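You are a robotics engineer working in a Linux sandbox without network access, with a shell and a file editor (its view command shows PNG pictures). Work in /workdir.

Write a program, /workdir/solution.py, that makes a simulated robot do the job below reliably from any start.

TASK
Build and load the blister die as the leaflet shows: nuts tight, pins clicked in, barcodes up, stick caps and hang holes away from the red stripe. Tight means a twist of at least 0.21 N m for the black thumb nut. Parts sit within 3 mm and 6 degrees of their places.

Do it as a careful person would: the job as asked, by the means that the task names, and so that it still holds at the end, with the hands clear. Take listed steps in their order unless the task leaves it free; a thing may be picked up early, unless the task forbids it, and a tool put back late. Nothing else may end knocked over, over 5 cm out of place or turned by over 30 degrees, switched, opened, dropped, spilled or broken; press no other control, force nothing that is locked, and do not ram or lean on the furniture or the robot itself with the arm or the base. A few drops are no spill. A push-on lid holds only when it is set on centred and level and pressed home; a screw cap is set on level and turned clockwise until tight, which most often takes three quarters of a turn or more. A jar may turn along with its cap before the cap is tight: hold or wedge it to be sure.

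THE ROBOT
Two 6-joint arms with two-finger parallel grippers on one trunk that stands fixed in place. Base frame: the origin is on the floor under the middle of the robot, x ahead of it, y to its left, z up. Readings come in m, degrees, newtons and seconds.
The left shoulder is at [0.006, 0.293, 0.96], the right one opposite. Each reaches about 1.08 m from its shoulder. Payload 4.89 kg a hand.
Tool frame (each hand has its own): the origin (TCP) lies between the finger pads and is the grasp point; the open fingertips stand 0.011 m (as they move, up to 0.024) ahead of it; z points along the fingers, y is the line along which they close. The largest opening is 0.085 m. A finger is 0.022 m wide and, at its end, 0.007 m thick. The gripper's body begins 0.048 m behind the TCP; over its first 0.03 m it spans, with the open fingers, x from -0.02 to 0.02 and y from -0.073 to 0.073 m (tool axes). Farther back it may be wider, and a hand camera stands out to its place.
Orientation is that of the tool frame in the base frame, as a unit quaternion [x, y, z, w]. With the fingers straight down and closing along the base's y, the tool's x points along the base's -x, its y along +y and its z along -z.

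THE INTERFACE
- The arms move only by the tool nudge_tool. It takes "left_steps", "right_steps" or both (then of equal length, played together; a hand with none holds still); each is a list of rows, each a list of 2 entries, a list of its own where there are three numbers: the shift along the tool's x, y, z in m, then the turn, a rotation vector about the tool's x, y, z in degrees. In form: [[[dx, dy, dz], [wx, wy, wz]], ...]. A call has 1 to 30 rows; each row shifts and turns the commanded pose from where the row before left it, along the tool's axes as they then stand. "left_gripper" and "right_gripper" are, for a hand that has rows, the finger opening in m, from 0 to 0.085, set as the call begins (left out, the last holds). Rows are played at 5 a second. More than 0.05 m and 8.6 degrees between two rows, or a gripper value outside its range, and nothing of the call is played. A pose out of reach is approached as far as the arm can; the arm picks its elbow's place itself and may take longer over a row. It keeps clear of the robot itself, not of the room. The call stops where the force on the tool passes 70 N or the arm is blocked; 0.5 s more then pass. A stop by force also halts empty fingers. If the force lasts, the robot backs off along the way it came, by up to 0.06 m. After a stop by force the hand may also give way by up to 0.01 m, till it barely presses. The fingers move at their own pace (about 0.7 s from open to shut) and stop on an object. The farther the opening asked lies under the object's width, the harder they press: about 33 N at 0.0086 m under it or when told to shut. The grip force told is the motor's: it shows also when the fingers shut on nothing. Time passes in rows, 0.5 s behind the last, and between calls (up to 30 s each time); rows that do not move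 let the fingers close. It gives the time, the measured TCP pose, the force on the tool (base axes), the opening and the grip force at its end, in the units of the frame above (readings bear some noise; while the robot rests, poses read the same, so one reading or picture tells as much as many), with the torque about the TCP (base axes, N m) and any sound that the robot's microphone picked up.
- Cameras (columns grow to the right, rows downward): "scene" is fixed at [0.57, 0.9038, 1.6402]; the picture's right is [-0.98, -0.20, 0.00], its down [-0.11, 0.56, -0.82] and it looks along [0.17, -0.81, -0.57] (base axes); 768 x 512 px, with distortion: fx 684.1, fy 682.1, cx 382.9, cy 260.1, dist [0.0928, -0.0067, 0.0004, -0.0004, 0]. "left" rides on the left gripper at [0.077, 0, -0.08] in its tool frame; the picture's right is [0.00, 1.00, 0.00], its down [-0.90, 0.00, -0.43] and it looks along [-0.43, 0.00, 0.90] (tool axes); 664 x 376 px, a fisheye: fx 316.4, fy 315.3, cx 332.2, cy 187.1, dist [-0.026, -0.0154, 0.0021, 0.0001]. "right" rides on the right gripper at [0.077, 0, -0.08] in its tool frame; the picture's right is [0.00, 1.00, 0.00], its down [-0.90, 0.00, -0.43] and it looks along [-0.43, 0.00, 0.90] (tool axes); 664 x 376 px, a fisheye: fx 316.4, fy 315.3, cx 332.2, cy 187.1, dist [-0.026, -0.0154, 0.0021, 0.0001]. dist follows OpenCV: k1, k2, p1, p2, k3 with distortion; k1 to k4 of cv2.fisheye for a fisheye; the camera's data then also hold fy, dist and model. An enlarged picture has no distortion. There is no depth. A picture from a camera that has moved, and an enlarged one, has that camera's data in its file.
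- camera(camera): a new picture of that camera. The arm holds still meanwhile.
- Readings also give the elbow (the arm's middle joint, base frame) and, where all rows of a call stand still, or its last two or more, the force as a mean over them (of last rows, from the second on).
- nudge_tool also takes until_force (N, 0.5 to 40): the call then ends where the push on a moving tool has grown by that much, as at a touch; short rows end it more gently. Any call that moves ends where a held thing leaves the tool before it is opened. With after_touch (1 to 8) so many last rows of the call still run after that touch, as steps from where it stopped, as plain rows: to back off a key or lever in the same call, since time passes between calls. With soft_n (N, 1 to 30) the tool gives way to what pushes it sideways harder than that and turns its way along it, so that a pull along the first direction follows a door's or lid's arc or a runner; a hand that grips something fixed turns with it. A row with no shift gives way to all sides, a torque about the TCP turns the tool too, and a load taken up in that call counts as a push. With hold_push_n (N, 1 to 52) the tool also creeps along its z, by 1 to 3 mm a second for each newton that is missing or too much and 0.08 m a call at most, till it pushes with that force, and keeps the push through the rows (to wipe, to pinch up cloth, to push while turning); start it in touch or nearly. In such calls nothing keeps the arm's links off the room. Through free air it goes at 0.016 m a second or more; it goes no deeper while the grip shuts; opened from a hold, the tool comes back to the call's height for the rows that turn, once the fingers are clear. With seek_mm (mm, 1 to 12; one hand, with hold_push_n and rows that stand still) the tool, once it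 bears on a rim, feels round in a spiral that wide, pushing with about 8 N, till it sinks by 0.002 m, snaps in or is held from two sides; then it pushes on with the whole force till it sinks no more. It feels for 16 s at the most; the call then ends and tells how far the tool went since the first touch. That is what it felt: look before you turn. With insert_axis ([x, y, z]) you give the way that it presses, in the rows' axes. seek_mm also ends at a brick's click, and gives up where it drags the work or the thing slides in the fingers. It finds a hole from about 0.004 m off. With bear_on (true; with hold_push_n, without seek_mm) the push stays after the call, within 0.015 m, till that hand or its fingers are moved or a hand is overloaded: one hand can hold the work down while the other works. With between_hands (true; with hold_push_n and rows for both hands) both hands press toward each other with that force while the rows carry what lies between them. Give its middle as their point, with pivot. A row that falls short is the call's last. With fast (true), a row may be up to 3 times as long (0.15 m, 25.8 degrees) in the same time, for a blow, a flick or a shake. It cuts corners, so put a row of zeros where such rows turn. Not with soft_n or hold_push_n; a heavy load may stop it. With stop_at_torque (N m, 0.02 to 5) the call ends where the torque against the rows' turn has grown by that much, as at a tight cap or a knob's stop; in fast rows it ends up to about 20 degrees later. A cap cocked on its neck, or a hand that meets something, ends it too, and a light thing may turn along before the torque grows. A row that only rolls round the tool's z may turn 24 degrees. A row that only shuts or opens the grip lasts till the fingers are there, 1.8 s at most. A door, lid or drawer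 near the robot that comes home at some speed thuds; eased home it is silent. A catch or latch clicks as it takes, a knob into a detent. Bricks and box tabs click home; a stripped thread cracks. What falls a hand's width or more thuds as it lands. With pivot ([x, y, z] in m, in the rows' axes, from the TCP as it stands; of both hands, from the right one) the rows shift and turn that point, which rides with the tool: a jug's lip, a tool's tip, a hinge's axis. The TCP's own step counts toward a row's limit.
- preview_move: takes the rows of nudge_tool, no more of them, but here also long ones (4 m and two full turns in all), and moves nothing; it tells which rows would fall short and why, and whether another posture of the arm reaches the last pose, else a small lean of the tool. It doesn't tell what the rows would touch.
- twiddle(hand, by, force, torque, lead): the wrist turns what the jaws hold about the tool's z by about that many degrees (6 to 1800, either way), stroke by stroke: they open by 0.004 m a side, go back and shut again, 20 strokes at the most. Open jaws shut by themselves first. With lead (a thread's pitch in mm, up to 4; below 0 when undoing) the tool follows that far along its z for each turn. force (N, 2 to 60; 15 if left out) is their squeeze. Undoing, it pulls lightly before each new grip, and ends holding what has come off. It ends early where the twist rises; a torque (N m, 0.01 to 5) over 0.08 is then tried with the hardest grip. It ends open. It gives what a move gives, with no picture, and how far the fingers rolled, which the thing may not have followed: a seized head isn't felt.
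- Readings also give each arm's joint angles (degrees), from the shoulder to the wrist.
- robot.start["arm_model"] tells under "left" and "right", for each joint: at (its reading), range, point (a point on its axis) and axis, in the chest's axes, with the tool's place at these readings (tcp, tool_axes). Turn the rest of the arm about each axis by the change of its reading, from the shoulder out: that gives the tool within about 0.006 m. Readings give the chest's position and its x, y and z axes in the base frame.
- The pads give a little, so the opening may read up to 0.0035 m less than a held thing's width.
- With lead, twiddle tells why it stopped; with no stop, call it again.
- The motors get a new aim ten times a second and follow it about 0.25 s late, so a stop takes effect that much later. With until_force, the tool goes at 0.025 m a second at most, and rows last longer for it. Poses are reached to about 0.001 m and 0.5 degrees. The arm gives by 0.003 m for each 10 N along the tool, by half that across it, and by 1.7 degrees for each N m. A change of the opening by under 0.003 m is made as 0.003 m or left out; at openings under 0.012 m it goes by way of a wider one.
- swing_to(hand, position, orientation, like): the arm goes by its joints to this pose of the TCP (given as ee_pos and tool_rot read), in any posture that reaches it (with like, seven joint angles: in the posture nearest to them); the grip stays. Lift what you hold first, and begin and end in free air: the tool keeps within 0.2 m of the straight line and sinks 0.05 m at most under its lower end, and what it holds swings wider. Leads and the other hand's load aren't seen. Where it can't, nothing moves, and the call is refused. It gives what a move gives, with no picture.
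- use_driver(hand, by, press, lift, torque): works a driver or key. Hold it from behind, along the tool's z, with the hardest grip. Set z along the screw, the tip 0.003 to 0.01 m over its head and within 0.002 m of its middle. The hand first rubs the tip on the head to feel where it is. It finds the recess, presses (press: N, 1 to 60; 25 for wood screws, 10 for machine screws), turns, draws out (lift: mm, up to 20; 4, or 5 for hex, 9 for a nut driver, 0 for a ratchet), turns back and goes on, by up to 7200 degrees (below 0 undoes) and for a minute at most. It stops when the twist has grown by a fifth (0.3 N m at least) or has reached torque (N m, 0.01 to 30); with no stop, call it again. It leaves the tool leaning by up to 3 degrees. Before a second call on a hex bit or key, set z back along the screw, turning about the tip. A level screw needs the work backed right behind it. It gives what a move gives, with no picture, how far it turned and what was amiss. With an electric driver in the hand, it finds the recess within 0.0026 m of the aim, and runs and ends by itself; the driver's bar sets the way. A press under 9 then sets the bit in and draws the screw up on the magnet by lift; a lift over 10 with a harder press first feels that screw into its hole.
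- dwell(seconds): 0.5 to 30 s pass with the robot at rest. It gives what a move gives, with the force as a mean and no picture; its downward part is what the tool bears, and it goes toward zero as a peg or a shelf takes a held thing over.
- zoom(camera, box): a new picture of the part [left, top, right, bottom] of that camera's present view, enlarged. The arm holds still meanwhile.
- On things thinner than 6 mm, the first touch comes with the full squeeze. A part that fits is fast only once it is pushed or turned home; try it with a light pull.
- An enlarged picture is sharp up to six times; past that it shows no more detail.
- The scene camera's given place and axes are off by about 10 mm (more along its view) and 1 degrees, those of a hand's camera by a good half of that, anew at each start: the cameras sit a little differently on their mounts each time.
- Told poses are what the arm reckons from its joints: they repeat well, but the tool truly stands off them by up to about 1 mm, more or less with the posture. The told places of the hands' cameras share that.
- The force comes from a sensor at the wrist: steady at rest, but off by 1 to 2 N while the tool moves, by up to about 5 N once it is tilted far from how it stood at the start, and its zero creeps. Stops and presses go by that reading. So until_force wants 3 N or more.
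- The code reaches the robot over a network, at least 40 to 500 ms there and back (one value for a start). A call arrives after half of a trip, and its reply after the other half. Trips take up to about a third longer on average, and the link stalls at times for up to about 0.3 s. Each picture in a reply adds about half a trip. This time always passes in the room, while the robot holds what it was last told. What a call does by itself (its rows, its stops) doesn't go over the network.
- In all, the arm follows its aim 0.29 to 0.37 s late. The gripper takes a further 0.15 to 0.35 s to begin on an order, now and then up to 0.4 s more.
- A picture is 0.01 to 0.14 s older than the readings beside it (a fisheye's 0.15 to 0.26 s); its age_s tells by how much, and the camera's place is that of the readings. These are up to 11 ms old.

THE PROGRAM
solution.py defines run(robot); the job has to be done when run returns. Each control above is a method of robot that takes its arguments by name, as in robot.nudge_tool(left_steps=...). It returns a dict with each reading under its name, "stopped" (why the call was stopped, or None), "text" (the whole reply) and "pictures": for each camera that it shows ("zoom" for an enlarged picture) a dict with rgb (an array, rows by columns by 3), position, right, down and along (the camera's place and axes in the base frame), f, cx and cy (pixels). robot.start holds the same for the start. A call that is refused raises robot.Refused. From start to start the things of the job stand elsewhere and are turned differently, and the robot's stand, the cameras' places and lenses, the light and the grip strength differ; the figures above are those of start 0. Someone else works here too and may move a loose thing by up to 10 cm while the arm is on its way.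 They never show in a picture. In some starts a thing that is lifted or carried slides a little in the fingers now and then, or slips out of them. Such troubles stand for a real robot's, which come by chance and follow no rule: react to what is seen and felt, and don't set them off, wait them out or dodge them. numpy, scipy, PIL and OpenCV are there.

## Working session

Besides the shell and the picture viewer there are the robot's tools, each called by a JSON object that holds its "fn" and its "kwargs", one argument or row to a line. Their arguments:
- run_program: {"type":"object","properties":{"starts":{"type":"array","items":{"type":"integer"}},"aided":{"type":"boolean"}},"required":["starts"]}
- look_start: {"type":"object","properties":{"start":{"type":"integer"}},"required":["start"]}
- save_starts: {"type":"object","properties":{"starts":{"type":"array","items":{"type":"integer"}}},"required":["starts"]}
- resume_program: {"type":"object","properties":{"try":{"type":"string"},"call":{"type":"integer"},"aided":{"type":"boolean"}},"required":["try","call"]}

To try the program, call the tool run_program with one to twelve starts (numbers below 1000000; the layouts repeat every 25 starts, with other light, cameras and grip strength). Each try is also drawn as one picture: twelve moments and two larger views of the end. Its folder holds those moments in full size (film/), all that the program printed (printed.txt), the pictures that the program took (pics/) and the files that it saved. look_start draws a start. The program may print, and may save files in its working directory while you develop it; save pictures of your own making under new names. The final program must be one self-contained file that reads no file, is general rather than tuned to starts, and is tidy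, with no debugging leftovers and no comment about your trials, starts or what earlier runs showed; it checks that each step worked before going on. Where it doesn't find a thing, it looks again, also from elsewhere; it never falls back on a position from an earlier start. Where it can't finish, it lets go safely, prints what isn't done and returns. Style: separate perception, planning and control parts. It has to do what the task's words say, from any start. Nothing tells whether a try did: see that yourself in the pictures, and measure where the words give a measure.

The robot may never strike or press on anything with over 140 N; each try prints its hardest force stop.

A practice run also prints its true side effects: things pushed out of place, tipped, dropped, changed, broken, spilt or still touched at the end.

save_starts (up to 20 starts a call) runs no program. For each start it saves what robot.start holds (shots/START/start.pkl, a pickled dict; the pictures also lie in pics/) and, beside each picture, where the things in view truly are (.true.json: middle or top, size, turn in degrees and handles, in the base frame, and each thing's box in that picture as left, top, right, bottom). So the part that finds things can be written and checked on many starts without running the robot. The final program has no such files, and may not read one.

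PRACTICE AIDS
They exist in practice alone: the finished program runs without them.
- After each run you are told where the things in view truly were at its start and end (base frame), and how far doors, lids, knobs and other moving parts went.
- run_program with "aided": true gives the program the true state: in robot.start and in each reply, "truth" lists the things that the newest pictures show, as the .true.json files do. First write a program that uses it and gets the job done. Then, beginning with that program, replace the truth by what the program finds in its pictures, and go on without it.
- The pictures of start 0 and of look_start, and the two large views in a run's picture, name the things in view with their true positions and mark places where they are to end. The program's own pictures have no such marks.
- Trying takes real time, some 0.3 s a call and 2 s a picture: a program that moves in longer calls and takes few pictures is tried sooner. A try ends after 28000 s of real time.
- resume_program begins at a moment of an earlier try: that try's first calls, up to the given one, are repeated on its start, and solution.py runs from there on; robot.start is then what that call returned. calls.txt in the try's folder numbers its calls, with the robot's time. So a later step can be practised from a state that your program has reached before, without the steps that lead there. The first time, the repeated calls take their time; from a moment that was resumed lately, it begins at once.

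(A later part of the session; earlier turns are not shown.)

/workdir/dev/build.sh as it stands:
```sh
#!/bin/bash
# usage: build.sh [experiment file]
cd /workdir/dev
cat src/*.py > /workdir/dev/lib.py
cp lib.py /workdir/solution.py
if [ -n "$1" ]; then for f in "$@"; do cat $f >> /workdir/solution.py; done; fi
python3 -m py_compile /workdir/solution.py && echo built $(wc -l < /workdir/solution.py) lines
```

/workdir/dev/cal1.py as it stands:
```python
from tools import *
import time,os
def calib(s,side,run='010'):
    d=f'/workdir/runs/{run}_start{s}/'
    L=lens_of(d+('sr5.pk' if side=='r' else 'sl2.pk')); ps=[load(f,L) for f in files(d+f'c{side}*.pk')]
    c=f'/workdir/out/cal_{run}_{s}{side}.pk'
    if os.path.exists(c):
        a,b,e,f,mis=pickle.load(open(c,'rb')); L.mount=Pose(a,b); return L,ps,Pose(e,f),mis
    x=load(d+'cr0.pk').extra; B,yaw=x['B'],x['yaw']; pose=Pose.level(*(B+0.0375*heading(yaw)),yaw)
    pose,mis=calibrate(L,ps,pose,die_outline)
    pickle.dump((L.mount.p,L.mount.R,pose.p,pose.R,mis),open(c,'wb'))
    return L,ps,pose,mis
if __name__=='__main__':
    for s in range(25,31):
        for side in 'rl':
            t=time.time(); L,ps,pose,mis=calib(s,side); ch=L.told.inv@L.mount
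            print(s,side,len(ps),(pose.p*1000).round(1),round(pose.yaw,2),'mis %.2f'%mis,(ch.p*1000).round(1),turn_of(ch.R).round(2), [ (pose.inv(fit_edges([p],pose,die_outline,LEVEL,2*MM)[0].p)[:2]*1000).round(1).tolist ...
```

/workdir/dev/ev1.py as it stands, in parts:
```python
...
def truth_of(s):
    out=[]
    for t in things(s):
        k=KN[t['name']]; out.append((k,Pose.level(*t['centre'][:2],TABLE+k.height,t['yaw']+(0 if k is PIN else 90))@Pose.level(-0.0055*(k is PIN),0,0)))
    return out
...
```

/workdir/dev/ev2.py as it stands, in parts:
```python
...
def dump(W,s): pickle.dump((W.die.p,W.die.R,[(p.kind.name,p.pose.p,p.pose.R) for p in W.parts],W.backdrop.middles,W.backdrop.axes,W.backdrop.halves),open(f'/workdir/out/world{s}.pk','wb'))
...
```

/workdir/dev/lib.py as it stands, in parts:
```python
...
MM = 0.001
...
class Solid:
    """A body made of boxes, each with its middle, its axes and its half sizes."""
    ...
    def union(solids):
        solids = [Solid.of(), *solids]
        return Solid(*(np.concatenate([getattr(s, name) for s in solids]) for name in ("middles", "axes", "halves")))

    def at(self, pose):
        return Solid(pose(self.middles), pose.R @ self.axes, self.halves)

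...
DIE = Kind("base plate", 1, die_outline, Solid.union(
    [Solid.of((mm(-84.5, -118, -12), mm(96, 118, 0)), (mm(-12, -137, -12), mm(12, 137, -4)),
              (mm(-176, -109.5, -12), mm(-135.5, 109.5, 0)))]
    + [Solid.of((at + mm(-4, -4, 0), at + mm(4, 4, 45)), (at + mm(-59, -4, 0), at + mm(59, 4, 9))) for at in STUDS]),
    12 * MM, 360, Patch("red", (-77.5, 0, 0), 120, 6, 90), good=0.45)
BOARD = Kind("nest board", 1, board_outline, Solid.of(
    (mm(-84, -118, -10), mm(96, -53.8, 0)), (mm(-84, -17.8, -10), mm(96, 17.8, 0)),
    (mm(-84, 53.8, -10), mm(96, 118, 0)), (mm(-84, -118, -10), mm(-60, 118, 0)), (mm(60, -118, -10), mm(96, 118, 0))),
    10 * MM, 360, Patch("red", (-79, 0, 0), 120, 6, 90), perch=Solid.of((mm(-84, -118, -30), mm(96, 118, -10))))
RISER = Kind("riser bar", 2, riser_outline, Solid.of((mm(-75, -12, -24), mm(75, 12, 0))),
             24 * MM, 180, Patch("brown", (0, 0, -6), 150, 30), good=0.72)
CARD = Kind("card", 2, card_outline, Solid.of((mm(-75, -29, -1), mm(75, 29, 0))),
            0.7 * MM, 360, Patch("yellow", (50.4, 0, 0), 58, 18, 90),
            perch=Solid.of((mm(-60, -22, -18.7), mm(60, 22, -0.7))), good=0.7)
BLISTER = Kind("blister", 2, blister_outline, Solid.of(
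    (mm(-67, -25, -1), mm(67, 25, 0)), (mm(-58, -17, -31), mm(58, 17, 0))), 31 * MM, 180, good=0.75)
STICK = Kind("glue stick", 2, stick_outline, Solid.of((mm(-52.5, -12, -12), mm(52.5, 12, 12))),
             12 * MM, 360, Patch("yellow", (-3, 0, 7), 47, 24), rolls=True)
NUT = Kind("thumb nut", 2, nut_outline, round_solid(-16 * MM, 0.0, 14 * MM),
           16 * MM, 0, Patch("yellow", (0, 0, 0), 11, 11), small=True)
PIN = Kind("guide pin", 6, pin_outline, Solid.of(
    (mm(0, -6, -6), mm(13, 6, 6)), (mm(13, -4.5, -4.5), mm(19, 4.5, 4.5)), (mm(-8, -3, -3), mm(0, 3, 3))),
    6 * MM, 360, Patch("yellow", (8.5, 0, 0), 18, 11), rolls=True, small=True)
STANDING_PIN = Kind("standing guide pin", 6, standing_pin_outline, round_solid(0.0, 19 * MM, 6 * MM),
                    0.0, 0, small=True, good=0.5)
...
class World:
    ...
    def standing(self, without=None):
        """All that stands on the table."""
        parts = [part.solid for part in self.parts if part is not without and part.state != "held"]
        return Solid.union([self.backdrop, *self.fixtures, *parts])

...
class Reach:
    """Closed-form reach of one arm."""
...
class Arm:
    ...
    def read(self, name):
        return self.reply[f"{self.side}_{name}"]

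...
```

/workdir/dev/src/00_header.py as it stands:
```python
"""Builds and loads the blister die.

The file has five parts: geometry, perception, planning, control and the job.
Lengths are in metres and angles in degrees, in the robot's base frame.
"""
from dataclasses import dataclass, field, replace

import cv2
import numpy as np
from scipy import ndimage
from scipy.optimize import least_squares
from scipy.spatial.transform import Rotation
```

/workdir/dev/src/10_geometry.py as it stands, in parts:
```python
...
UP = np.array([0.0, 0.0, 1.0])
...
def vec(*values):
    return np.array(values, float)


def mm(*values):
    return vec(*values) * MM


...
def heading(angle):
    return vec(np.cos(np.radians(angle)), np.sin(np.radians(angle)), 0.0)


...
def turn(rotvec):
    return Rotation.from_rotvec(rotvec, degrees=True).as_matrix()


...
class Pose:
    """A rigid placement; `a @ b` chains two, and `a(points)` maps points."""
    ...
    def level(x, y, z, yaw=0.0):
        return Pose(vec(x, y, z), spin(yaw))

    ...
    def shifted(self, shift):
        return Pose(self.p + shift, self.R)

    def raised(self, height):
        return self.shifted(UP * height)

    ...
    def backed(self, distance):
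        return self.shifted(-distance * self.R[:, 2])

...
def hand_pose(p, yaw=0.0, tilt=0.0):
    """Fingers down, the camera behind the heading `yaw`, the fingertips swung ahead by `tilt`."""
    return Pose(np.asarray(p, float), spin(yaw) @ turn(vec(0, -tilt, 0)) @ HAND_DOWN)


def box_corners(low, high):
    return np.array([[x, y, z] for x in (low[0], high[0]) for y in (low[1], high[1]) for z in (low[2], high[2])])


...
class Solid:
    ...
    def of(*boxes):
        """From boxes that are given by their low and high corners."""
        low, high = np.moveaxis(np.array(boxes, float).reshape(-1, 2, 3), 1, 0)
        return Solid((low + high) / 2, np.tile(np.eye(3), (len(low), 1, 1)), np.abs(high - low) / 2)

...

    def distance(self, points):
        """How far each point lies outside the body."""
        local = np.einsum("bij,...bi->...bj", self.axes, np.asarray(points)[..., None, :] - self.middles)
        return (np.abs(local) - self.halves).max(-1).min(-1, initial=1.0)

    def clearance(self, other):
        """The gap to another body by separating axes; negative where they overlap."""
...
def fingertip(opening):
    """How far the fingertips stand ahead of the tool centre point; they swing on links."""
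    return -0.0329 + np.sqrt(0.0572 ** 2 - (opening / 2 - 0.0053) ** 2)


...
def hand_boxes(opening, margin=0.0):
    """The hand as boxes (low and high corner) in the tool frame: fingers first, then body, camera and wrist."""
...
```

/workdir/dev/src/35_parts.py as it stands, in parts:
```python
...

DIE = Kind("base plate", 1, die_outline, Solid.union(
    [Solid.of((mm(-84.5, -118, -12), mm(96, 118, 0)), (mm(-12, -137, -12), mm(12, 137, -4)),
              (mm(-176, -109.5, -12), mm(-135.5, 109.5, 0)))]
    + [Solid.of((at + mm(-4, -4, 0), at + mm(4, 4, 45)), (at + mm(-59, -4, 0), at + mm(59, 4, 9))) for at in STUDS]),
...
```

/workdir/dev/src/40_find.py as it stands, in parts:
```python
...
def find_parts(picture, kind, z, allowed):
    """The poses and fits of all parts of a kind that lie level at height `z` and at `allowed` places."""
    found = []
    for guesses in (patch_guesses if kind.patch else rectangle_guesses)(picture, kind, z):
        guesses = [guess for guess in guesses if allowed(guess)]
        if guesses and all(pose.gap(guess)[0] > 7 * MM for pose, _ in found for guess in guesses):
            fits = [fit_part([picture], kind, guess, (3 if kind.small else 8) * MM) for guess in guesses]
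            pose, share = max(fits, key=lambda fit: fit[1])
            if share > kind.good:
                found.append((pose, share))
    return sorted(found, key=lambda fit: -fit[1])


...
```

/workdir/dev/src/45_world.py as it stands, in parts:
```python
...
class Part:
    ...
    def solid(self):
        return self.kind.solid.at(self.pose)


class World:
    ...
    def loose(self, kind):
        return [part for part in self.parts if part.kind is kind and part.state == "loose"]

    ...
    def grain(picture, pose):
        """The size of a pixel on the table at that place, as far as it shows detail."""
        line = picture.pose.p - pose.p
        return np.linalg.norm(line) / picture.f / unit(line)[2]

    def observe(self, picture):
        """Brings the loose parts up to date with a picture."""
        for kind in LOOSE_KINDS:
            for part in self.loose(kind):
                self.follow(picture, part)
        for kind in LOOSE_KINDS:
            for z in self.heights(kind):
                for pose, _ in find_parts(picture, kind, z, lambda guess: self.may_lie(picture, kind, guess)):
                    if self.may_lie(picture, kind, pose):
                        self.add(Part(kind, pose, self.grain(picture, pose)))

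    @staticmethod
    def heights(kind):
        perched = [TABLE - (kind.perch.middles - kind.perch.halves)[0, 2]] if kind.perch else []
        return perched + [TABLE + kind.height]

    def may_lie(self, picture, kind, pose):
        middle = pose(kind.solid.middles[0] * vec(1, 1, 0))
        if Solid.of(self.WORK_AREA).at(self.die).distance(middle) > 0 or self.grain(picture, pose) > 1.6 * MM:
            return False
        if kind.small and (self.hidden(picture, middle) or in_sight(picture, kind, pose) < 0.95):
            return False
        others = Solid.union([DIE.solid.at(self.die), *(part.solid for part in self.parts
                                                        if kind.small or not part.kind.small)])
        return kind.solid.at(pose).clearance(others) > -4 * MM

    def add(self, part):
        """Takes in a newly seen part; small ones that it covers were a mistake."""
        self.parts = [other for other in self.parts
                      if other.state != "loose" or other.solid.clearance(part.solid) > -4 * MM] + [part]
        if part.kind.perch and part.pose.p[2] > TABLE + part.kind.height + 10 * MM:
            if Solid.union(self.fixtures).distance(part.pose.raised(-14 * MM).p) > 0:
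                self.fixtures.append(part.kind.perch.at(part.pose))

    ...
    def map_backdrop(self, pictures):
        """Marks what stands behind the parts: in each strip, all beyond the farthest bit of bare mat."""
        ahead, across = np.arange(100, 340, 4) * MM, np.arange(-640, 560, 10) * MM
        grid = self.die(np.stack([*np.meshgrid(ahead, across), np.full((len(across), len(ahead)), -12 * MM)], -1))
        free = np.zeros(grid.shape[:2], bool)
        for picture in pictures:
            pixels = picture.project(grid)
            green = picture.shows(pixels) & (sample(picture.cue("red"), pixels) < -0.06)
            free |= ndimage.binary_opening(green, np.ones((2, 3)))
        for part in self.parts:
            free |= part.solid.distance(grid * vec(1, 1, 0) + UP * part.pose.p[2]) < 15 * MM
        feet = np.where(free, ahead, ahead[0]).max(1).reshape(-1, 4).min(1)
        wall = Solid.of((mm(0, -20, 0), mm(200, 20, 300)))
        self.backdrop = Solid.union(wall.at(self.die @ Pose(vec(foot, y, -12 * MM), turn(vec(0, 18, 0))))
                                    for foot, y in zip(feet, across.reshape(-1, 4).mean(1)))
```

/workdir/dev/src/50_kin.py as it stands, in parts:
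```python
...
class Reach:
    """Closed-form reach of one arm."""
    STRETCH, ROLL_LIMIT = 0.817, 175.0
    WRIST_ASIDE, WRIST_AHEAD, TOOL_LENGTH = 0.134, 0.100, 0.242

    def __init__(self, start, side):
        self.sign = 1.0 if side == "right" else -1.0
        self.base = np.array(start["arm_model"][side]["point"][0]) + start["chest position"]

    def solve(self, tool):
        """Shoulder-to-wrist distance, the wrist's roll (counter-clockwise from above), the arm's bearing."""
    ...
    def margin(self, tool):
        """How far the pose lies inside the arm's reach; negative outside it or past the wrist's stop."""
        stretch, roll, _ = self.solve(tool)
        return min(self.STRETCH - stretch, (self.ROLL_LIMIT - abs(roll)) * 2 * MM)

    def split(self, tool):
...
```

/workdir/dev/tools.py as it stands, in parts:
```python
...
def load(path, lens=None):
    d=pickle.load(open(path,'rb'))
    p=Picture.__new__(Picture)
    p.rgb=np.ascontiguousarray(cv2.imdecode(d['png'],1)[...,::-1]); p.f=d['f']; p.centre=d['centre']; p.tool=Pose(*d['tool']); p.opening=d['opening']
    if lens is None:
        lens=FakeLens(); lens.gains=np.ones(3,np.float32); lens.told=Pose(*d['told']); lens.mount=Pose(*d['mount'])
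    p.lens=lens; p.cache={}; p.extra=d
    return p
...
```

View /workdir/out/a.png

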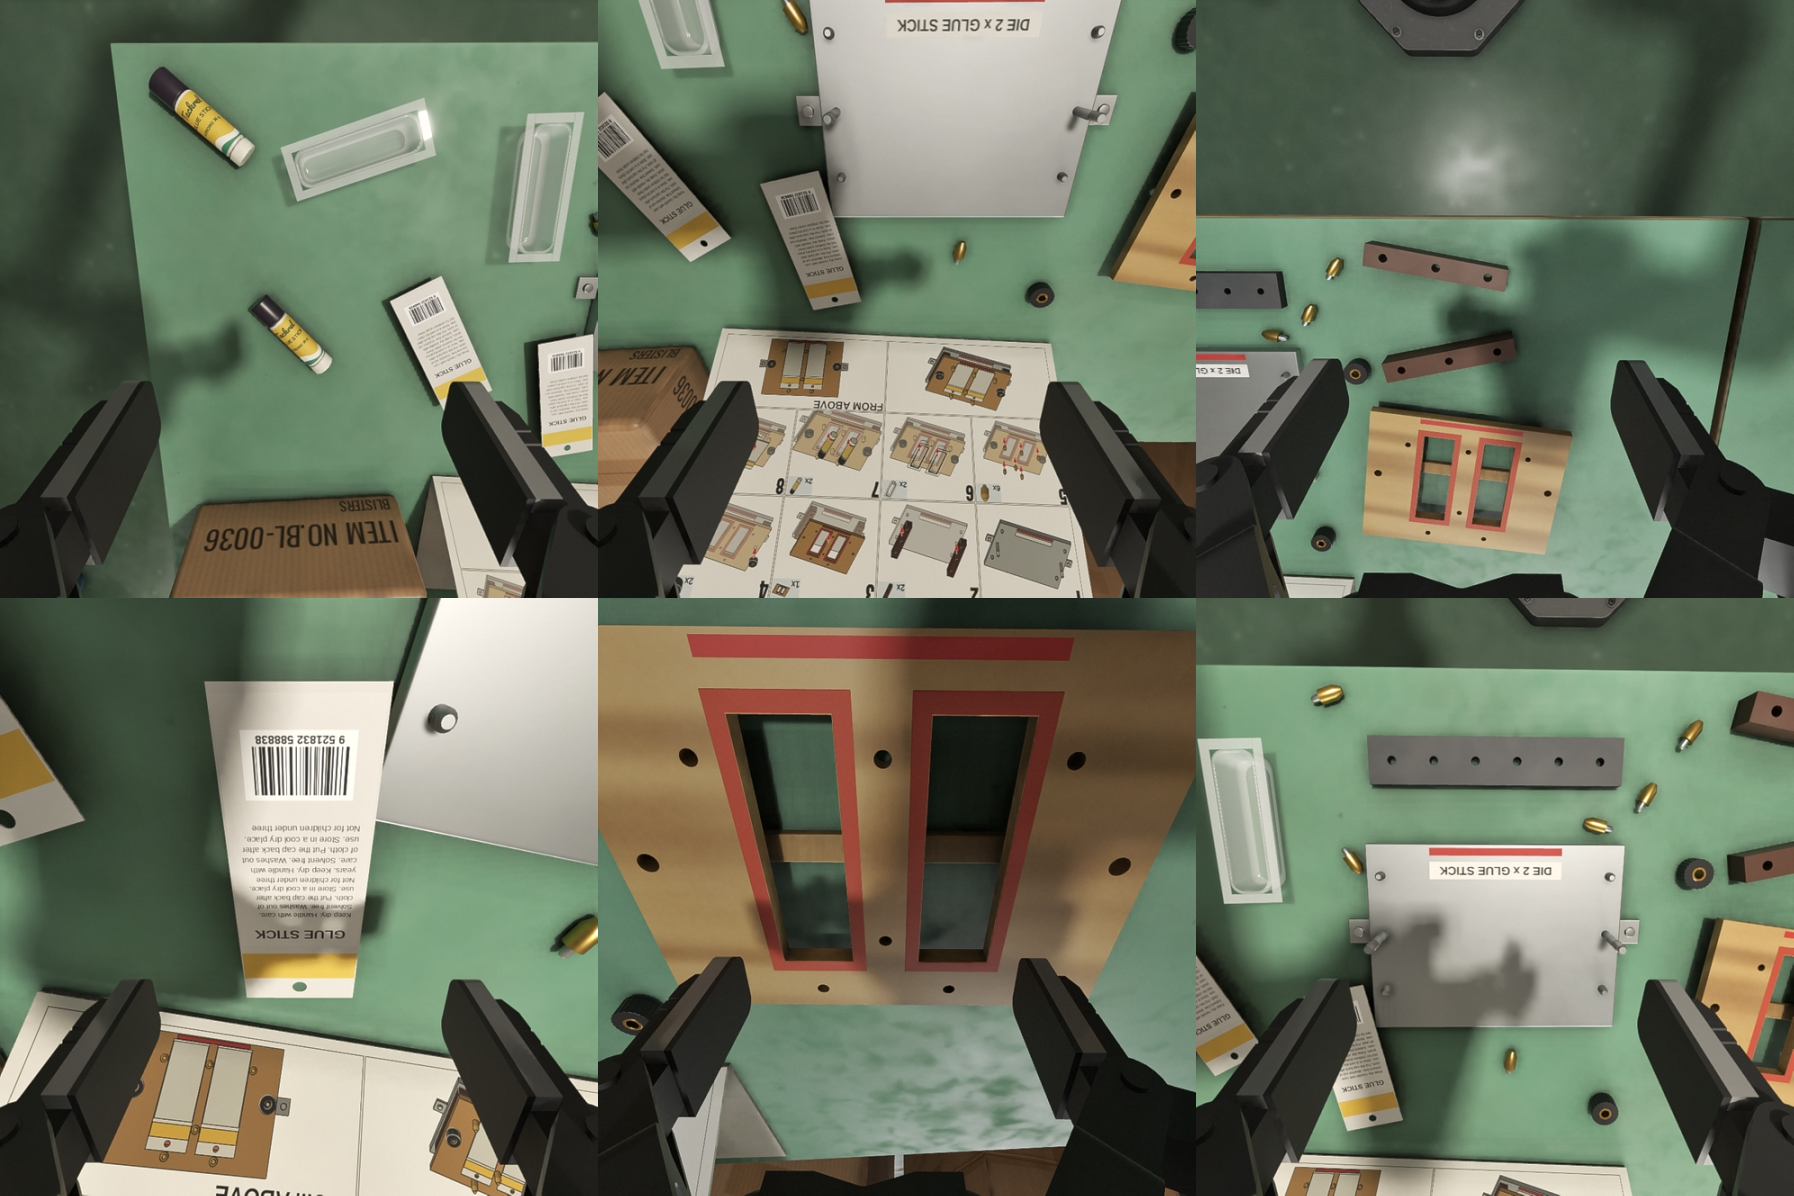

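```bash
cd /workdir/dev/src; python3 - <<'E'
import re
s=open('45_world.py').read()
s=s.replace('''            for z in self.heights(kind):
                for pose, _ in find_parts(picture, kind, z, lambda guess: self.may_lie(picture, kind, guess)):
                    if self.may_lie(picture, kind, pose):
                        self.add(Part(kind, pose, self.grain(picture, pose)))
''','''            finds = [find for z in self.heights(kind)
                     for find in find_parts(picture, kind, z, lambda guess: self.may_lie(picture, kind, guess))]
            for pose, _ in sorted(finds, key=lambda find: -find[1]):
                if self.may_lie(picture, kind, pose):
                    self.add(Part(kind, pose, self.grain(picture, pose)))
''')
s=s.replace('''        others = Solid.union([DIE.solid.at(self.die), *(part.solid''','''        if any(np.hypot(*(part.pose.p - pose.p)[:2]) < 1.4 * kind.solid.halves[0, 1] for part in self.loose(kind)):
            return False
        others = Solid.union([DIE.solid.at(self.die), *(part.solid''')
s=s.replace("np.arange(-640, 560, 10) * MM","np.arange(-520, 520, 10) * MM")
open('45_world.py','w').write(s)
s=open('40_find.py').read()
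s=s.replace("    return sorted(found, key=lambda fit: -fit[1])\n","    return found\n")
open('40_find.py','w').write(s)
E
cd ..; ./build.sh; time python3 ev2.py
```

```text
built 948 lines
25 {} card:1/1 stick:0/0 stick:1/0 blister:1/-0 blister:0/0 card:1/0 pin:1/-3 pin:1/-1 nut:257 pin:1/0 nut:1 pin:1/1 pin:1/1 pin:1/2 bar:1/0 board:6/0 bar:1/1 4
  t 4 [288 284 280 276 276 296 248 248 252 256 256 260 264 264 268 272 272 336 336 336 336 336 336 336 336 324]
25 {} card:2/1 stick:1/-0 stick:1/1 blister:1/-0 blister:1/0 card:1/0 pin:1/0 pin:1/1 nut:257 pin:1/1 nut:1 pin:0/1 pin:1/0 pin:0/1 bar:1/0 board:6/0 bar:1/1 4
26 {} stick:1/0 stick:1/-1 blister:2/0 blister:1/-0 pin:1/0 card:2/0 card:1/-0 nut:1 pin:1/-1 nut:257 bar:0/1 pin:1/-0 pin:1/2 pin:6/167 pin:1/2 board:7/-0 bar:1/0 4
  t 4 [276 276 280 276 272 284 276 260 256 248 244 236 232 224 216 212 204 204 336 336 336 336 336 316 316 320]
26 {} stick:2/0 stick:1/0 blister:1/0 blister:1/-0 pin:1/1 card:1/0 card:1/-0 nut:1 pin:0/-0 nut:256 bar:1/1 pin:1/-0 pin:1/-0 pin:1/1 pin:1/-1 board:7/-0 bar:1/-0 4
27 {'card': -1} card:1/0 card:2/0 stick:2/0 stick:1/0 blister:1/-0 blister:1/1 pin:1/1 pin:0/92 pin:1/-1 pin:2/0 nut:61 nut:0 pin:0/2 pin:1/2 bar:1/0 card:103/-180 board:6/-0 bar:1/0 5
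  t 4 [284 284 280 276 276 304 336 212 264 268 208 208 204 204 204 200 200 200 336 336 336 336 336 336 336 336]
27 {} card:1/0 card:1/0 stick:1/0 stick:0/-0 blister:0/-0 blister:0/1 pin:1/-0 pin:1/89 pin:1/0 pin:1/1 nut:60 nut:1 pin:2/1 pin:1/1 bar:1/0 board:6/-0 bar:1/0 5
28 {'card': -1} card:1/-1 card:1/0 stick:1/-1 stick:0/-0 blister:1/0 blister:1/-1 nut:229 pin:2/-1 pin:0/-7 nut:1 pin:2/2 pin:1/-1 pin:0/-1 pin:1/91 bar:1/0 card:101/-179 board:5/-0 bar:0/-0 5
  t 5 [284 284 280 276 276 284 320 320 236 180 180 180 176 176 176 176 176 176 172 336 336 336 336 336 336 336]
28 {} card:1/-1 card:1/0 stick:0/-0 stick:0/0 blister:0/0 blister:1/-0 nut:229 pin:2/1 pin:1/-4 nut:1 pin:1/0 pin:1/1 pin:1/-1 pin:1/89 bar:1/0 board:5/-0 bar:1/-0 5
29 {} card:0/1 card:1/-0 stick:1/-0 stick:1/1 blister:1/0 blister:0/0 pin:2/0 pin:1/1 nut:2 pin:2/2 nut:188 pin:1/-1 bar:1/0 bar:2/0 pin:2/-1 pin:2/-0 board:6/0 4
  t 4 [284 284 280 276 276 284 336 312 248 248 252 252 252 252 256 256 256 256 256 336 336 336 336 336 336 336]
29 {} card:1/1 card:1/-0 stick:0/0 stick:1/-0 blister:1/0 blister:1/0 pin:1/-0 pin:1/0 nut:1 pin:1/0 nut:188 pin:1/-1 bar:1/0 bar:1/0 pin:1/-1 pin:2/-0 board:7/-0 4
30 {'riser bar': 1} card:1/-0 card:0/-0 stick:1/-0 stick:1/-0 blister:1/0 blister:1/-0 pin:1/0 pin:0/1 pin:1/-90 pin:1/-1 nut:1 pin:1/1 pin:1/-2 nut:165 board:7/0 bar:1/0 4
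  t 4 [288 284 284 280 280 300 336 336 336 244 248 248 252 256 256 260 264 264 264 268 336 336 336 336 336 336]
30 {} card:1/-0 card:1/-0 stick:1/-0 stick:1/-0 blister:1/0 blister:1/-0 pin:0/0 pin:0/-0 pin:0/-89 pin:1/-0 nut:1 pin:0/0 pin:1/-1 nut:165 board:7/0 bar:1/-0 bar:1/-1 4
real	0m54.702s
user	0m56.528s
sys	0m2.440s
```

```bash
cd /workdir/dev/src; python3 - <<'E'
s=open('45_world.py').read()
s=s.replace('''        if any(np.hypot(*(part.pose.p - pose.p)[:2]) < 1.4 * kind.solid.halves[0, 1] for part in self.loose(kind)):
            return False
''','''        if any(part.solid.grown(mm(0, 0, 30)).clearance(kind.solid.at(pose)) < -4 * MM for part in self.loose(kind)):
            return False
''')
open('45_world.py','w').write(s)
s=open('10_geometry.py').read()
s=s.replace('''    def distance(self, points):''','''    def grown(self, margin):
        return Solid(self.middles, self.axes, self.halves + margin)

    def distance(self, points):''')
open('10_geometry.py','w').write(s)
s=open('50_kin.py').read()
s=s.replace('''    STRETCH, ROLL_LIMIT = 0.817, 175.0''','''    STRETCH, FOLD, ROLL_LIMIT, WRIST_BEND = 0.817, 0.25, 175.0, 0.3''')
s=s.replace('''        """How far the pose lies inside the arm's reach; negative outside it or past the wrist's stop."""
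        stretch, roll, _ = self.solve(tool)
        return min(self.STRETCH - stretch, (self.ROLL_LIMIT - abs(roll)) * 2 * MM)
''','''        """How far the pose lies inside the arm's reach; negative outside it, past the wrist's stop or straight."""
        stretch, roll, swing = self.solve(tool)
        bend = np.linalg.norm(np.cross(tool.R[:, 2], heading(swing + 90)))
        return min(self.STRETCH - stretch, stretch - self.FOLD, (self.ROLL_LIMIT - abs(roll)) * 2 * MM,
                   (bend - self.WRIST_BEND) * 0.2)
''')
open('50_kin.py','w').write(s)
E
cat > 55_grips.py <<'E'

# ----------------------------------------------------------------------------
# Planning: grips
# ----------------------------------------------------------------------------

@dataclass(frozen=True, eq=False)
class Grip:
    tool: Pose                  # in the part's frame
    width: float                # of the part between the pads
    play: float                 # how much wider the fingers stand before they shut and after they let go
    squeeze: float              # how much narrower they are told to stand while they hold
    cost: float

    @property
    def open(self):
        return self.width + self.play

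    @property
    def shut(self):
        return max(0.0, self.width - self.squeeze)


def pinch(point, depth, width, yaw, tilt):
    """The tool pose whose pads are centred on a level line through `point` and reach `depth` below it."""
    side, slope = np.sign(tilt), np.radians(abs(tilt))
    chord = min(0.022 / np.cos(slope), depth / max(np.sin(slope) * np.cos(slope), 1e-9))
    top = vec(0.011 * side, 0, fingertip(width) - depth / np.cos(slope))
    on_pad = top + chord / 2 * vec(-side * np.cos(slope), 0, np.sin(slope))
    return hand_pose(point, yaw, tilt) @ Pose(-on_pad, np.eye(3))


def pinches(points, depths, width, plays, squeeze, yaws, tilts):
    """Grips in all combinations; lengths are in mm, and each list maps its choices to their costs."""
    return [Grip(pinch(mm(*point), depth * MM, width * MM, yaw, tilt), width * MM, play * MM, squeeze * MM, sum(costs))
            for (point, depth, play, yaw, tilt), costs
            in (zip(*choice) for choice in product(*(d.items() for d in (points, depths, plays, yaws, tilts))))]


def tilts(*angles, per_degree=0.05):
    return {angle: abs(angle) * per_degree for angle in angles}


EITHER_WAY = {0: 0, 180: 0}
SLANTS = tilts(0, 10, -10, 20, -20, 28, -30, -40)
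GRIPS = {kind: sorted(grips, key=lambda grip: grip.cost) for kind, grips in {
    RISER: pinches({(0, 0, -12): 0, (-20, 0, -12): 1.5, (20, 0, -12): 1.5}, {7: 0, -2: 2}, 24, {16: 0, 6: 1}, 12,
                   EITHER_WAY, SLANTS),
    BOARD: pinches({(7, 0, -5): 0}, {3.5: 0}, 35.6, {16: 0}, 12, EITHER_WAY, SLANTS),
    NUT: pinches({(0, 0, -8): 0}, {4.5: 0, -1: 2}, 28, {14: 0, 6: 1}, 12, {0: 0}, SLANTS),
    PIN: pinches({(7, 0, 0): 0, (10, 0, 0): 1, (4, 0, 0): 1}, {4.6: 0, 3: 1}, 11.8, {12: 0, 5: 1}, 12,
                 {180: 0, 0: 0.5}, {15: 0, 10: 0.2, 20: 0.1, 27: 0.5, 0: 0.6, -15: 0.4, -28: 0.8, -40: 1.5}),
    STANDING_PIN: pinches({(0, 0, 8): 0}, {5: 0}, 11.8, {10: 0}, 12, {0: 0}, tilts(0, 10, -10, 20, -20)),
    STICK: pinches({(0, 0, 0): 0}, {3.5: 0}, 24, {12: 0, 6: 1}, 2.5, EITHER_WAY, SLANTS),
    BLISTER: pinches({(0, 0, -0.5): 0, (-15, 0, -0.5): 1, (15, 0, -0.5): 1}, {4: 0}, 50, {10: 0, 5: 1}, 3,
                     EITHER_WAY, SLANTS),
    CARD: pinches({(0, 0, -0.3): 0, (-15, 0, -0.3): 1, (15, 0, -0.3): 1}, {4: 0}, 58, {8: 0}, 1.5,
                  EITHER_WAY, SLANTS),
}.items()}


def likenesses(kind, pose):
    """The poses at which a part looks as it does at `pose`, each with the cost of handling it that way."""
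    if kind.period == 0:
        return [(pose @ Pose.level(0, 0, 0, yaw), 0.0) for yaw in range(0, 360, 15)]
    if kind.rolls and abs(pose.R[2, 0]) > 0.9:
        return [(pose @ Pose(mm(0, 0, 0), turn(vec(roll, 0, 0))), 0.0) for roll in range(0, 360, 10)]
    if kind.rolls:
        return [(pose @ Pose(mm(0, 0, 0), turn(vec(roll, 0, 0))), 0.07 * abs(roll)) for roll in (0, 10, -10, 20, -20)]
    return [(pose @ Pose.level(0, 0, 0, yaw), 0.0) for yaw in range(0, 360, kind.period)]


def hover(tool):
    """Where the hand stands to look at what it is about to take."""
    return tool.raised(30 * MM).backed(45 * MM)


@dataclass(frozen=True, eq=False)
class Stance:
    """A grip on a part that stands at `pose`."""
    grip: Grip
    pose: Pose
    cost: float

    @property
    def tool(self):
        return self.pose @ self.grip.tool


def best_stance(reach, grip, poses, table, standing, rise):
    """The cheapest of the poses at which the arm can use this grip and leave it upward by `rise`, or None."""
    choices = []
    for pose, cost in poses:
        tool = pose @ grip.tool
        margin = min(reach.margin(tool), reach.margin(tool.raised(rise)))
        if margin > 3 * MM:
            choices.append((cost + abs(reach.solve(tool)[1]) / 180 + max(0.0, 1 - margin / (25 * MM)), pose))
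    hand, best = Solid.of(*hand_boxes(grip.open)), None
    for cost, pose in sorted(choices, key=lambda choice: choice[0]):
        if best and cost >= best.cost:
            break
        tool = pose @ grip.tool
        if hand.at(tool).clearance(table) < 1 * MM:
            continue
        gap = hand.at(tool).clearance(standing)
        if gap > 1 * MM and hand.at(tool.raised(rise)).clearance(standing) > 1 * MM:
            cost += max(0.0, 2 - gap / (3 * MM))
            if not best or cost < best.cost:
                best = Stance(grip, pose, cost)
    return best
E
sed -i 's/^from dataclasses import dataclass, field, replace/from dataclasses import dataclass, field, replace\nfrom itertools import product/' 00_header.py
cd ..; ./build.sh
cat > /tmp/t.py <<'E'
from tools import *
for t in (0,5,15,30,-15):
    T=pinch(mm(0,0,0),4.6*MM,11.8*MM,0,t)
    tip=fingertip(11.8*MM)
    print(t,(T(np.array([[-0.011,0,tip],[0.011,0,tip],[-0.011,0,tip-0.01],[0.011,0,tip-0.01]]))*1000).round(1).tolist())
print({k.name:len(v) for k,v in GRIPS.items()})
E
PYTHONPATH=. python3 /tmp/t.py
```

```text
built 1063 linesTraceback (most recent call last):
  File "/tmp/t.py", line 1, in <module>
    from tools import *
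  File "/workdir/dev/tools.py", line 1, in <module>
    import sys, pickle, glob, json, re, cv2, numpy as np
ModuleNotFoundError: No module named 'cv2'
```

```bash
cd /workdir/dev; echo $PYTHONPATH; cp /tmp/t.py t.py; python3 t.py
```

```text
0 [[11.0, 0.0, -4.6], [-11.0, 0.0, -4.6], [11.0, 0.0, 5.4], [-11.0, 0.0, 5.4]]
5 [[11.3, 0.0, -2.7], [-10.6, 0.0, -4.6], [10.4, 0.0, 7.3], [-11.5, 0.0, 5.4]]
15 [[13.3, 0.0, 1.1], [-8.0, 0.0, -4.6], [10.7, 0.0, 10.8], [-10.6, 0.0, 5.1]]
30 [[16.4, 0.0, 6.4], [-2.7, 0.0, -4.6], [11.4, 0.0, 15.1], [-7.7, 0.0, 4.1]]
-15 [[8.0, 0.0, -4.6], [-13.3, 0.0, 1.1], [10.6, 0.0, 5.1], [-10.7, 0.0, 10.8]]
{'riser bar': 192, 'nest board': 16, 'thumb nut': 32, 'guide pin': 192, 'standing guide pin': 5, 'glue stick': 32, 'blister': 96, 'card': 48}
```

```bash
cd /workdir/dev/src; cat > 55_grips.py <<'E'

# ----------------------------------------------------------------------------
# Planning: grips
# ----------------------------------------------------------------------------

PLAY = 6 * MM                   # how much wider than a part the fingers stand before they shut and after they let go


@dataclass(frozen=True, eq=False)
class Grip:
    tool: Pose                  # in the part's frame
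    width: float                # of the part between the pads
    shut: float                 # the opening asked for while it is held
    cost: float


def pinch(point, depth, width, yaw, tilt):
    """The tool pose whose pads are centred on a level line through `point` and reach `depth` below it."""
    side, slope = np.sign(tilt), np.radians(abs(tilt))
    chord = min(0.022 / np.cos(slope), depth / max(np.sin(slope) * np.cos(slope), 1e-9))
    top = vec(0.011 * side, 0, fingertip(width) - depth / np.cos(slope))
    on_pad = top + chord / 2 * vec(-side * np.cos(slope), 0, np.sin(slope))
    return hand_pose(point, yaw, tilt) @ Pose(-on_pad, np.eye(3))


def pinches(width, squeeze, points, depths, yaws, tilts):
    """Grips in all combinations; lengths are in mm, and each table maps its choices to their costs."""
    return [Grip(pinch(mm(*point), depth * MM, width * MM, yaw, tilt), width * MM, (width - squeeze) * MM,
                 points[point] + depths[depth] + yaws[yaw] + tilts[tilt])
            for point, depth, yaw, tilt in product(points, depths, yaws, tilts)]


def pin_grips():
    """Grips that leave a pin's shank and shoulder free, then those that only serve to lay it elsewhere."""
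    grips = []
    for grip in pinches(11.8, 11, {(0, 0, 0): 0}, {4.6: 0, 3: 1}, {180: 0}, {10: 0.1, 15: 0, 20: 0.2, 27: 0.8}):
        lowest = Solid.of(*hand_boxes(grip.width)[:1]).at(grip.tool)
        grips.append(replace(grip, tool=grip.tool.shifted(vec(0.5 * MM - lowest.corners[:, 0].min(), 0, 0))))
    along = {(7, 0, 0): 1, (13, 0, 0): 1.5, (0, 0, 0): 1.5}
    return (grips + pinches(11.8, 11, along, {4.6: 0, 3: 1}, EITHER_WAY, SLANTS)
            + pinches(26.8, 9, {(5.4, y, 0): 3 + abs(y) / 8 for y in (0, -8, 8)}, {4: 0}, {90: 0, -90: 0}, SLANTS))


EITHER_WAY = {0: 0, 180: 0}
SLANTS = {tilt: abs(tilt) / 20 for tilt in (0, 10, -10, 20, -20, 28, -30, -40)}
GRIPS = {
    RISER: pinches(24, 12, {(0, 0, -12): 0, (-20, 0, -12): 1.5, (20, 0, -12): 1.5}, {7: 0, -2: 2}, EITHER_WAY, SLANTS),
    BOARD: pinches(35.6, 12, {(7, 0, -5): 0}, {3.5: 0}, EITHER_WAY, SLANTS),
    NUT: pinches(28, 12, {(0, 0, -8): 0}, {4.5: 0}, {0: 0}, SLANTS) + pinches(28, 12, {(0, 0, -1): 3}, {2: 0}, {0: 0}, SLANTS),
    PIN: pin_grips(),
    STANDING_PIN: pinches(11.8, 11, {(0, 0, 8): 0}, {5: 0}, {0: 0}, SLANTS),
    STICK: pinches(24, 2.5, {(0, 0, 0): 0}, {3.5: 0}, EITHER_WAY, SLANTS),
    BLISTER: pinches(50, 3, {(0, 0, -0.5): 0, (-15, 0, -0.5): 1, (15, 0, -0.5): 1}, {4: 0}, EITHER_WAY, SLANTS),
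    CARD: pinches(58, 1.5, {(0, 0, -0.3): 0, (-15, 0, -0.3): 1, (15, 0, -0.3): 1}, {4: 0}, EITHER_WAY, SLANTS),
}


def likenesses(kind, pose):
    """The poses at which a part looks as it does at `pose`, each with the cost of handling it that way."""
    if kind.rolls:
        upright = abs(pose.R[2, 0]) > 0.9
        return [(pose @ Pose(vec(0, 0, 0), turn(vec(roll, 0, 0))), 0.0 if upright else abs(roll) / 14)
                for roll in (range(0, 360, 10) if upright else (0, 10, -10, 20, -20))]
    return [(pose @ Pose.level(0, 0, 0, yaw), 0.0) for yaw in range(0, 360, kind.period or 15)]


@dataclass(frozen=True, eq=False)
class Stance:
    """A grip on a part that stands at `pose`."""
    grip: Grip
    pose: Pose
    cost: float

    @property
    def tool(self):
        return self.pose @ self.grip.tool


class Site:
    """A place of a part, with the ways in which one arm can hold it there."""

    def __init__(self, reach, kind, pose, table, standing, rise=30 * MM):
        self.reach, self.table, self.standing, self.rise = reach, table, standing.near(pose.p, 0.35), rise
        self.poses, self.known = likenesses(kind, pose), {}

    def stance(self, grip):
        """The cheapest stance with this grip from which the hand can rise, or None."""
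        if grip not in self.known:
            hand, best = Solid.of(*hand_boxes(grip.width + PLAY)), None
            for stance in sorted(self.within_reach(grip), key=lambda stance: stance.cost):
                if best and stance.cost >= best.cost:
                    break
                gap = self.gap(hand.at(stance.tool))
                cost = stance.cost + max(0.0, 2 - gap / (3 * MM))
                if gap > 0.8 * MM and (not best or cost < best.cost):
                    best = replace(stance, cost=cost)
            self.known[grip] = best
        return self.known[grip]

    def within_reach(self, grip):
        for pose, cost in self.poses:
            tool = pose @ grip.tool
            margin = min(self.reach.margin(tool), self.reach.margin(tool.raised(self.rise)))
            if margin > 3 * MM:
                roll = abs(self.reach.solve(tool)[1])
                yield Stance(grip, pose, cost + roll / 180 + max(0.0, 1 - margin / (25 * MM)))

    def gap(self, hand):
        if hand.clearance(self.table) < 0.8 * MM:
            return 0.0
        return min(hand.at(Pose(UP * rise, np.eye(3))).clearance(self.standing) for rise in (0.0, self.rise))


@dataclass(frozen=True, eq=False)
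class Transfer:
    """One arm takes a part at one site and sets it down at another."""
    pick: Stance
    place: Stance

    @property
    def cost(self):
        return self.pick.grip.cost + self.pick.cost + self.place.cost


def plan_transfer(kind, source, target):
    """The cheapest transfer between two sites of one arm, or None."""
    best = None
    for grip in sorted(GRIPS[kind], key=lambda grip: grip.cost):
        if best and grip.cost >= best.cost:
            break
        first, second = sorted((source, target), key=lambda site: grip not in site.known)
        if first.stance(grip) and second.stance(grip):
            transfer = Transfer(source.stance(grip), target.stance(grip))
            if not best or transfer.cost < best.cost:
                best = transfer
    return best
E
python3 - <<'E'
s=open('10_geometry.py').read()
s=s.replace('''    def distance(self, points):''','''    def near(self, point, radius):
        kept = np.linalg.norm(self.middles - point, axis=1) - np.linalg.norm(self.halves, axis=1) < radius
        return Solid(self.middles[kept], self.axes[kept], self.halves[kept])

    @property
    def corners(self):
        local = self.halves[:, None] * box_corners(-np.ones(3), np.ones(3))
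        return (local @ self.axes.swapaxes(1, 2) + self.middles[:, None]).reshape(-1, 3)

    def distance(self, points):''')
open('10_geometry.py','w').write(s)
s=open('35_parts.py').read()
a=s.index('\n    @property\n    def corners'); b=s.index('\n\nDIE = Kind')
s=s[:a]+s[b:]
open('35_parts.py','w').write(s)
E
cd ..; ./build.sh
cat > pl1.py <<'E'
from ev1 import *
import time
START=pickle.load(open('/workdir/shots/0/start.pkl','rb'))
RR,RL=Reach(START,'right'),Reach(START,'left')
def die_of(s):
    return None
if __name__=='__main__':
    for s in range(25):
        T=truth_of(s); b=[P for k,P in T if k is BOARD][0]
        j=json.load(open(f'/workdir/shots/{s}/pics/000_scene.true.json'))
        print(s,[k for k in j if k!='things'],len(T),collections.Counter(k.name for k,P in T if k in (PIN,NUT)))
E
python3 pl1.py; cat ../runs/010_start2*/printed.txt | grep die
```

```text
built 1094 lines
0 ['time_s'] 16 Counter({'guide pin': 6, 'thumb nut': 1})
1 ['time_s'] 16 Counter({'guide pin': 6, 'thumb nut': 1})
2 ['time_s'] 16 Counter({'guide pin': 6, 'thumb nut': 1})
3 ['time_s'] 16 Counter({'guide pin': 6, 'thumb nut': 1})
4 ['time_s'] 16 Counter({'guide pin': 6, 'thumb nut': 1})
5 ['time_s'] 16 Counter({'guide pin': 6, 'thumb nut': 1})
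6 ['time_s'] 16 Counter({'guide pin': 6, 'thumb nut': 1})
7 ['time_s'] 16 Counter({'guide pin': 6, 'thumb nut': 1})
8 ['time_s'] 16 Counter({'guide pin': 6, 'thumb nut': 1})
9 ['time_s'] 16 Counter({'guide pin': 6, 'thumb nut': 1})
10 ['time_s'] 16 Counter({'guide pin': 6, 'thumb nut': 1})
11 ['time_s'] 16 Counter({'guide pin': 6, 'thumb nut': 1})
12 ['time_s'] 16 Counter({'guide pin': 6, 'thumb nut': 1})
13 ['time_s'] 16 Counter({'guide pin': 6, 'thumb nut': 1})
14 ['time_s'] 16 Counter({'guide pin': 6, 'thumb nut': 1})
15 ['time_s'] 16 Counter({'guide pin': 6, 'thumb nut': 1})
16 ['time_s'] 16 Counter({'guide pin': 6, 'thumb nut': 1})
17 ['time_s'] 16 Counter({'guide pin': 6, 'thumb nut': 1})
18 ['time_s'] 16 Counter({'guide pin': 6, 'thumb nut': 1})
19 ['time_s'] 16 Counter({'guide pin': 6, 'thumb nut': 1})
20 ['time_s'] 16 Counter({'guide pin': 6, 'thumb nut': 1})
21 ['time_s'] 16 Counter({'guide pin': 6, 'thumb nut': 1})
22 ['time_s'] 16 Counter({'guide pin': 6, 'thumb nut': 1})
23 ['time_s'] 16 Counter({'guide pin': 6, 'thumb nut': 1})
24 ['time_s'] 16 Counter({'guide pin': 6, 'thumb nut': 1})
die [ 0.855 -0.199] -0.07301088830581648
die [ 0.8458 -0.1956] 0.4323035663640553
die [ 0.8058 -0.2581] -0.3391878661009855
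die [ 0.8515 -0.2069] 0.11600676462069259
die [ 0.7995 -0.2514] 0.5258721926586531
```

```bash
cd /workdir/dev; cat > dies.py <<'E'
from ev1 import *
out={}
for s in range(25):
    st=pickle.load(open(f'/workdir/shots/{s}/start.pkl','rb')); d=st['pictures']['scene']
    K=np.array([[d['f'],0,d['cx']],[0,d['fy'],d['cy']],[0,0,1]]); R=np.stack([d['right'],d['down'],d['along']],1); c=np.array(d['position'])
    im=d['rgb'].astype(float)+4; m=((im[...,0]>1.45*im[...,1])&(im[...,0]>1.3*im[...,2])).astype(np.uint8)
    def plane(uv,z):
        n=cv2.undistortPoints(np.array(uv,float).reshape(-1,1,2),K,np.array(d['dist'])).reshape(-1,2); r=np.c_[n,np.ones(len(n))]@R.T
        return c+r*((z-c[2])/r[:,2:])
    j=json.load(open(f'/workdir/shots/{s}/pics/000_scene.true.json'))['things']
    # bias from yellow pins
    v,u=np.nonzero(m); P=plane(np.c_[u,v],0.752); k=(P[:,0]>0.68)&(P[:,0]<0.88)&(P[:,1]>-0.38)&(P[:,1]<-0.08)
    y=((im[...,0]>1.5*im[...,2])&(im[...,1]>1.3*im[...,2])&(im[...,0]>im[...,1]))
    v,u=np.nonzero(y); Q=plane(np.c_[u,v],0.747); b=[]
    for t in j:
        if 'pin' in t['name']:
            q=Q[np.linalg.norm(Q[:,:2]-t['centre'][:2],axis=1)<0.035]
            if 5<len(q)<90: b.append(q[:,:2].mean(0)-t['centre'][:2])
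    b=np.median(b,0) if b else 0
    p=np.median(P[k],0)[:2]-b+[0.0775,0]; print(s,p.round(3),k.sum()); out[s]=p
pickle.dump(out,open('/workdir/out/dies.pk','wb'))
E
python3 dies.py
```

```text
0 [ 0.817 -0.151] 132
1 [ 0.856 -0.199] 163
2 [ 0.804 -0.253] 98
3 [ 0.861 -0.201] 138
4 [ 0.805 -0.249] 122
5 [ 0.807 -0.252] 146
6 [ 0.798 -0.213] 123
7 [ 0.806 -0.255] 156
8 [ 0.808 -0.2  ] 122
9 [ 0.858 -0.206] 88
10 [ 0.803 -0.289] 159
11 [ 0.804 -0.25 ] 148
12 [ 0.805 -0.251] 118
13 [ 0.805 -0.201] 100
14 [ 0.81  -0.285] 50
15 [ 0.807 -0.201] 261
16 [ 0.853 -0.202] 152
17 [ 0.855 -0.201] 126
18 [ 0.904 -0.201] 131
19 [ 0.854 -0.202] 144
20 [ 0.805 -0.252] 184
21 [ 0.854 -0.2  ] 149
22 [ 0.858 -0.199] 108
23 [nan nan] 0
24 [ 0.807 -0.212] 48
numpy/_core/fromnumeric.py:3860: RuntimeWarning: Mean of empty slice.
  return _methods._mean(a, axis=axis, dtype=dtype,
numpy/_core/_methods.py:136: RuntimeWarning: invalid value encountered in divide
  ret = um.true_divide(
```

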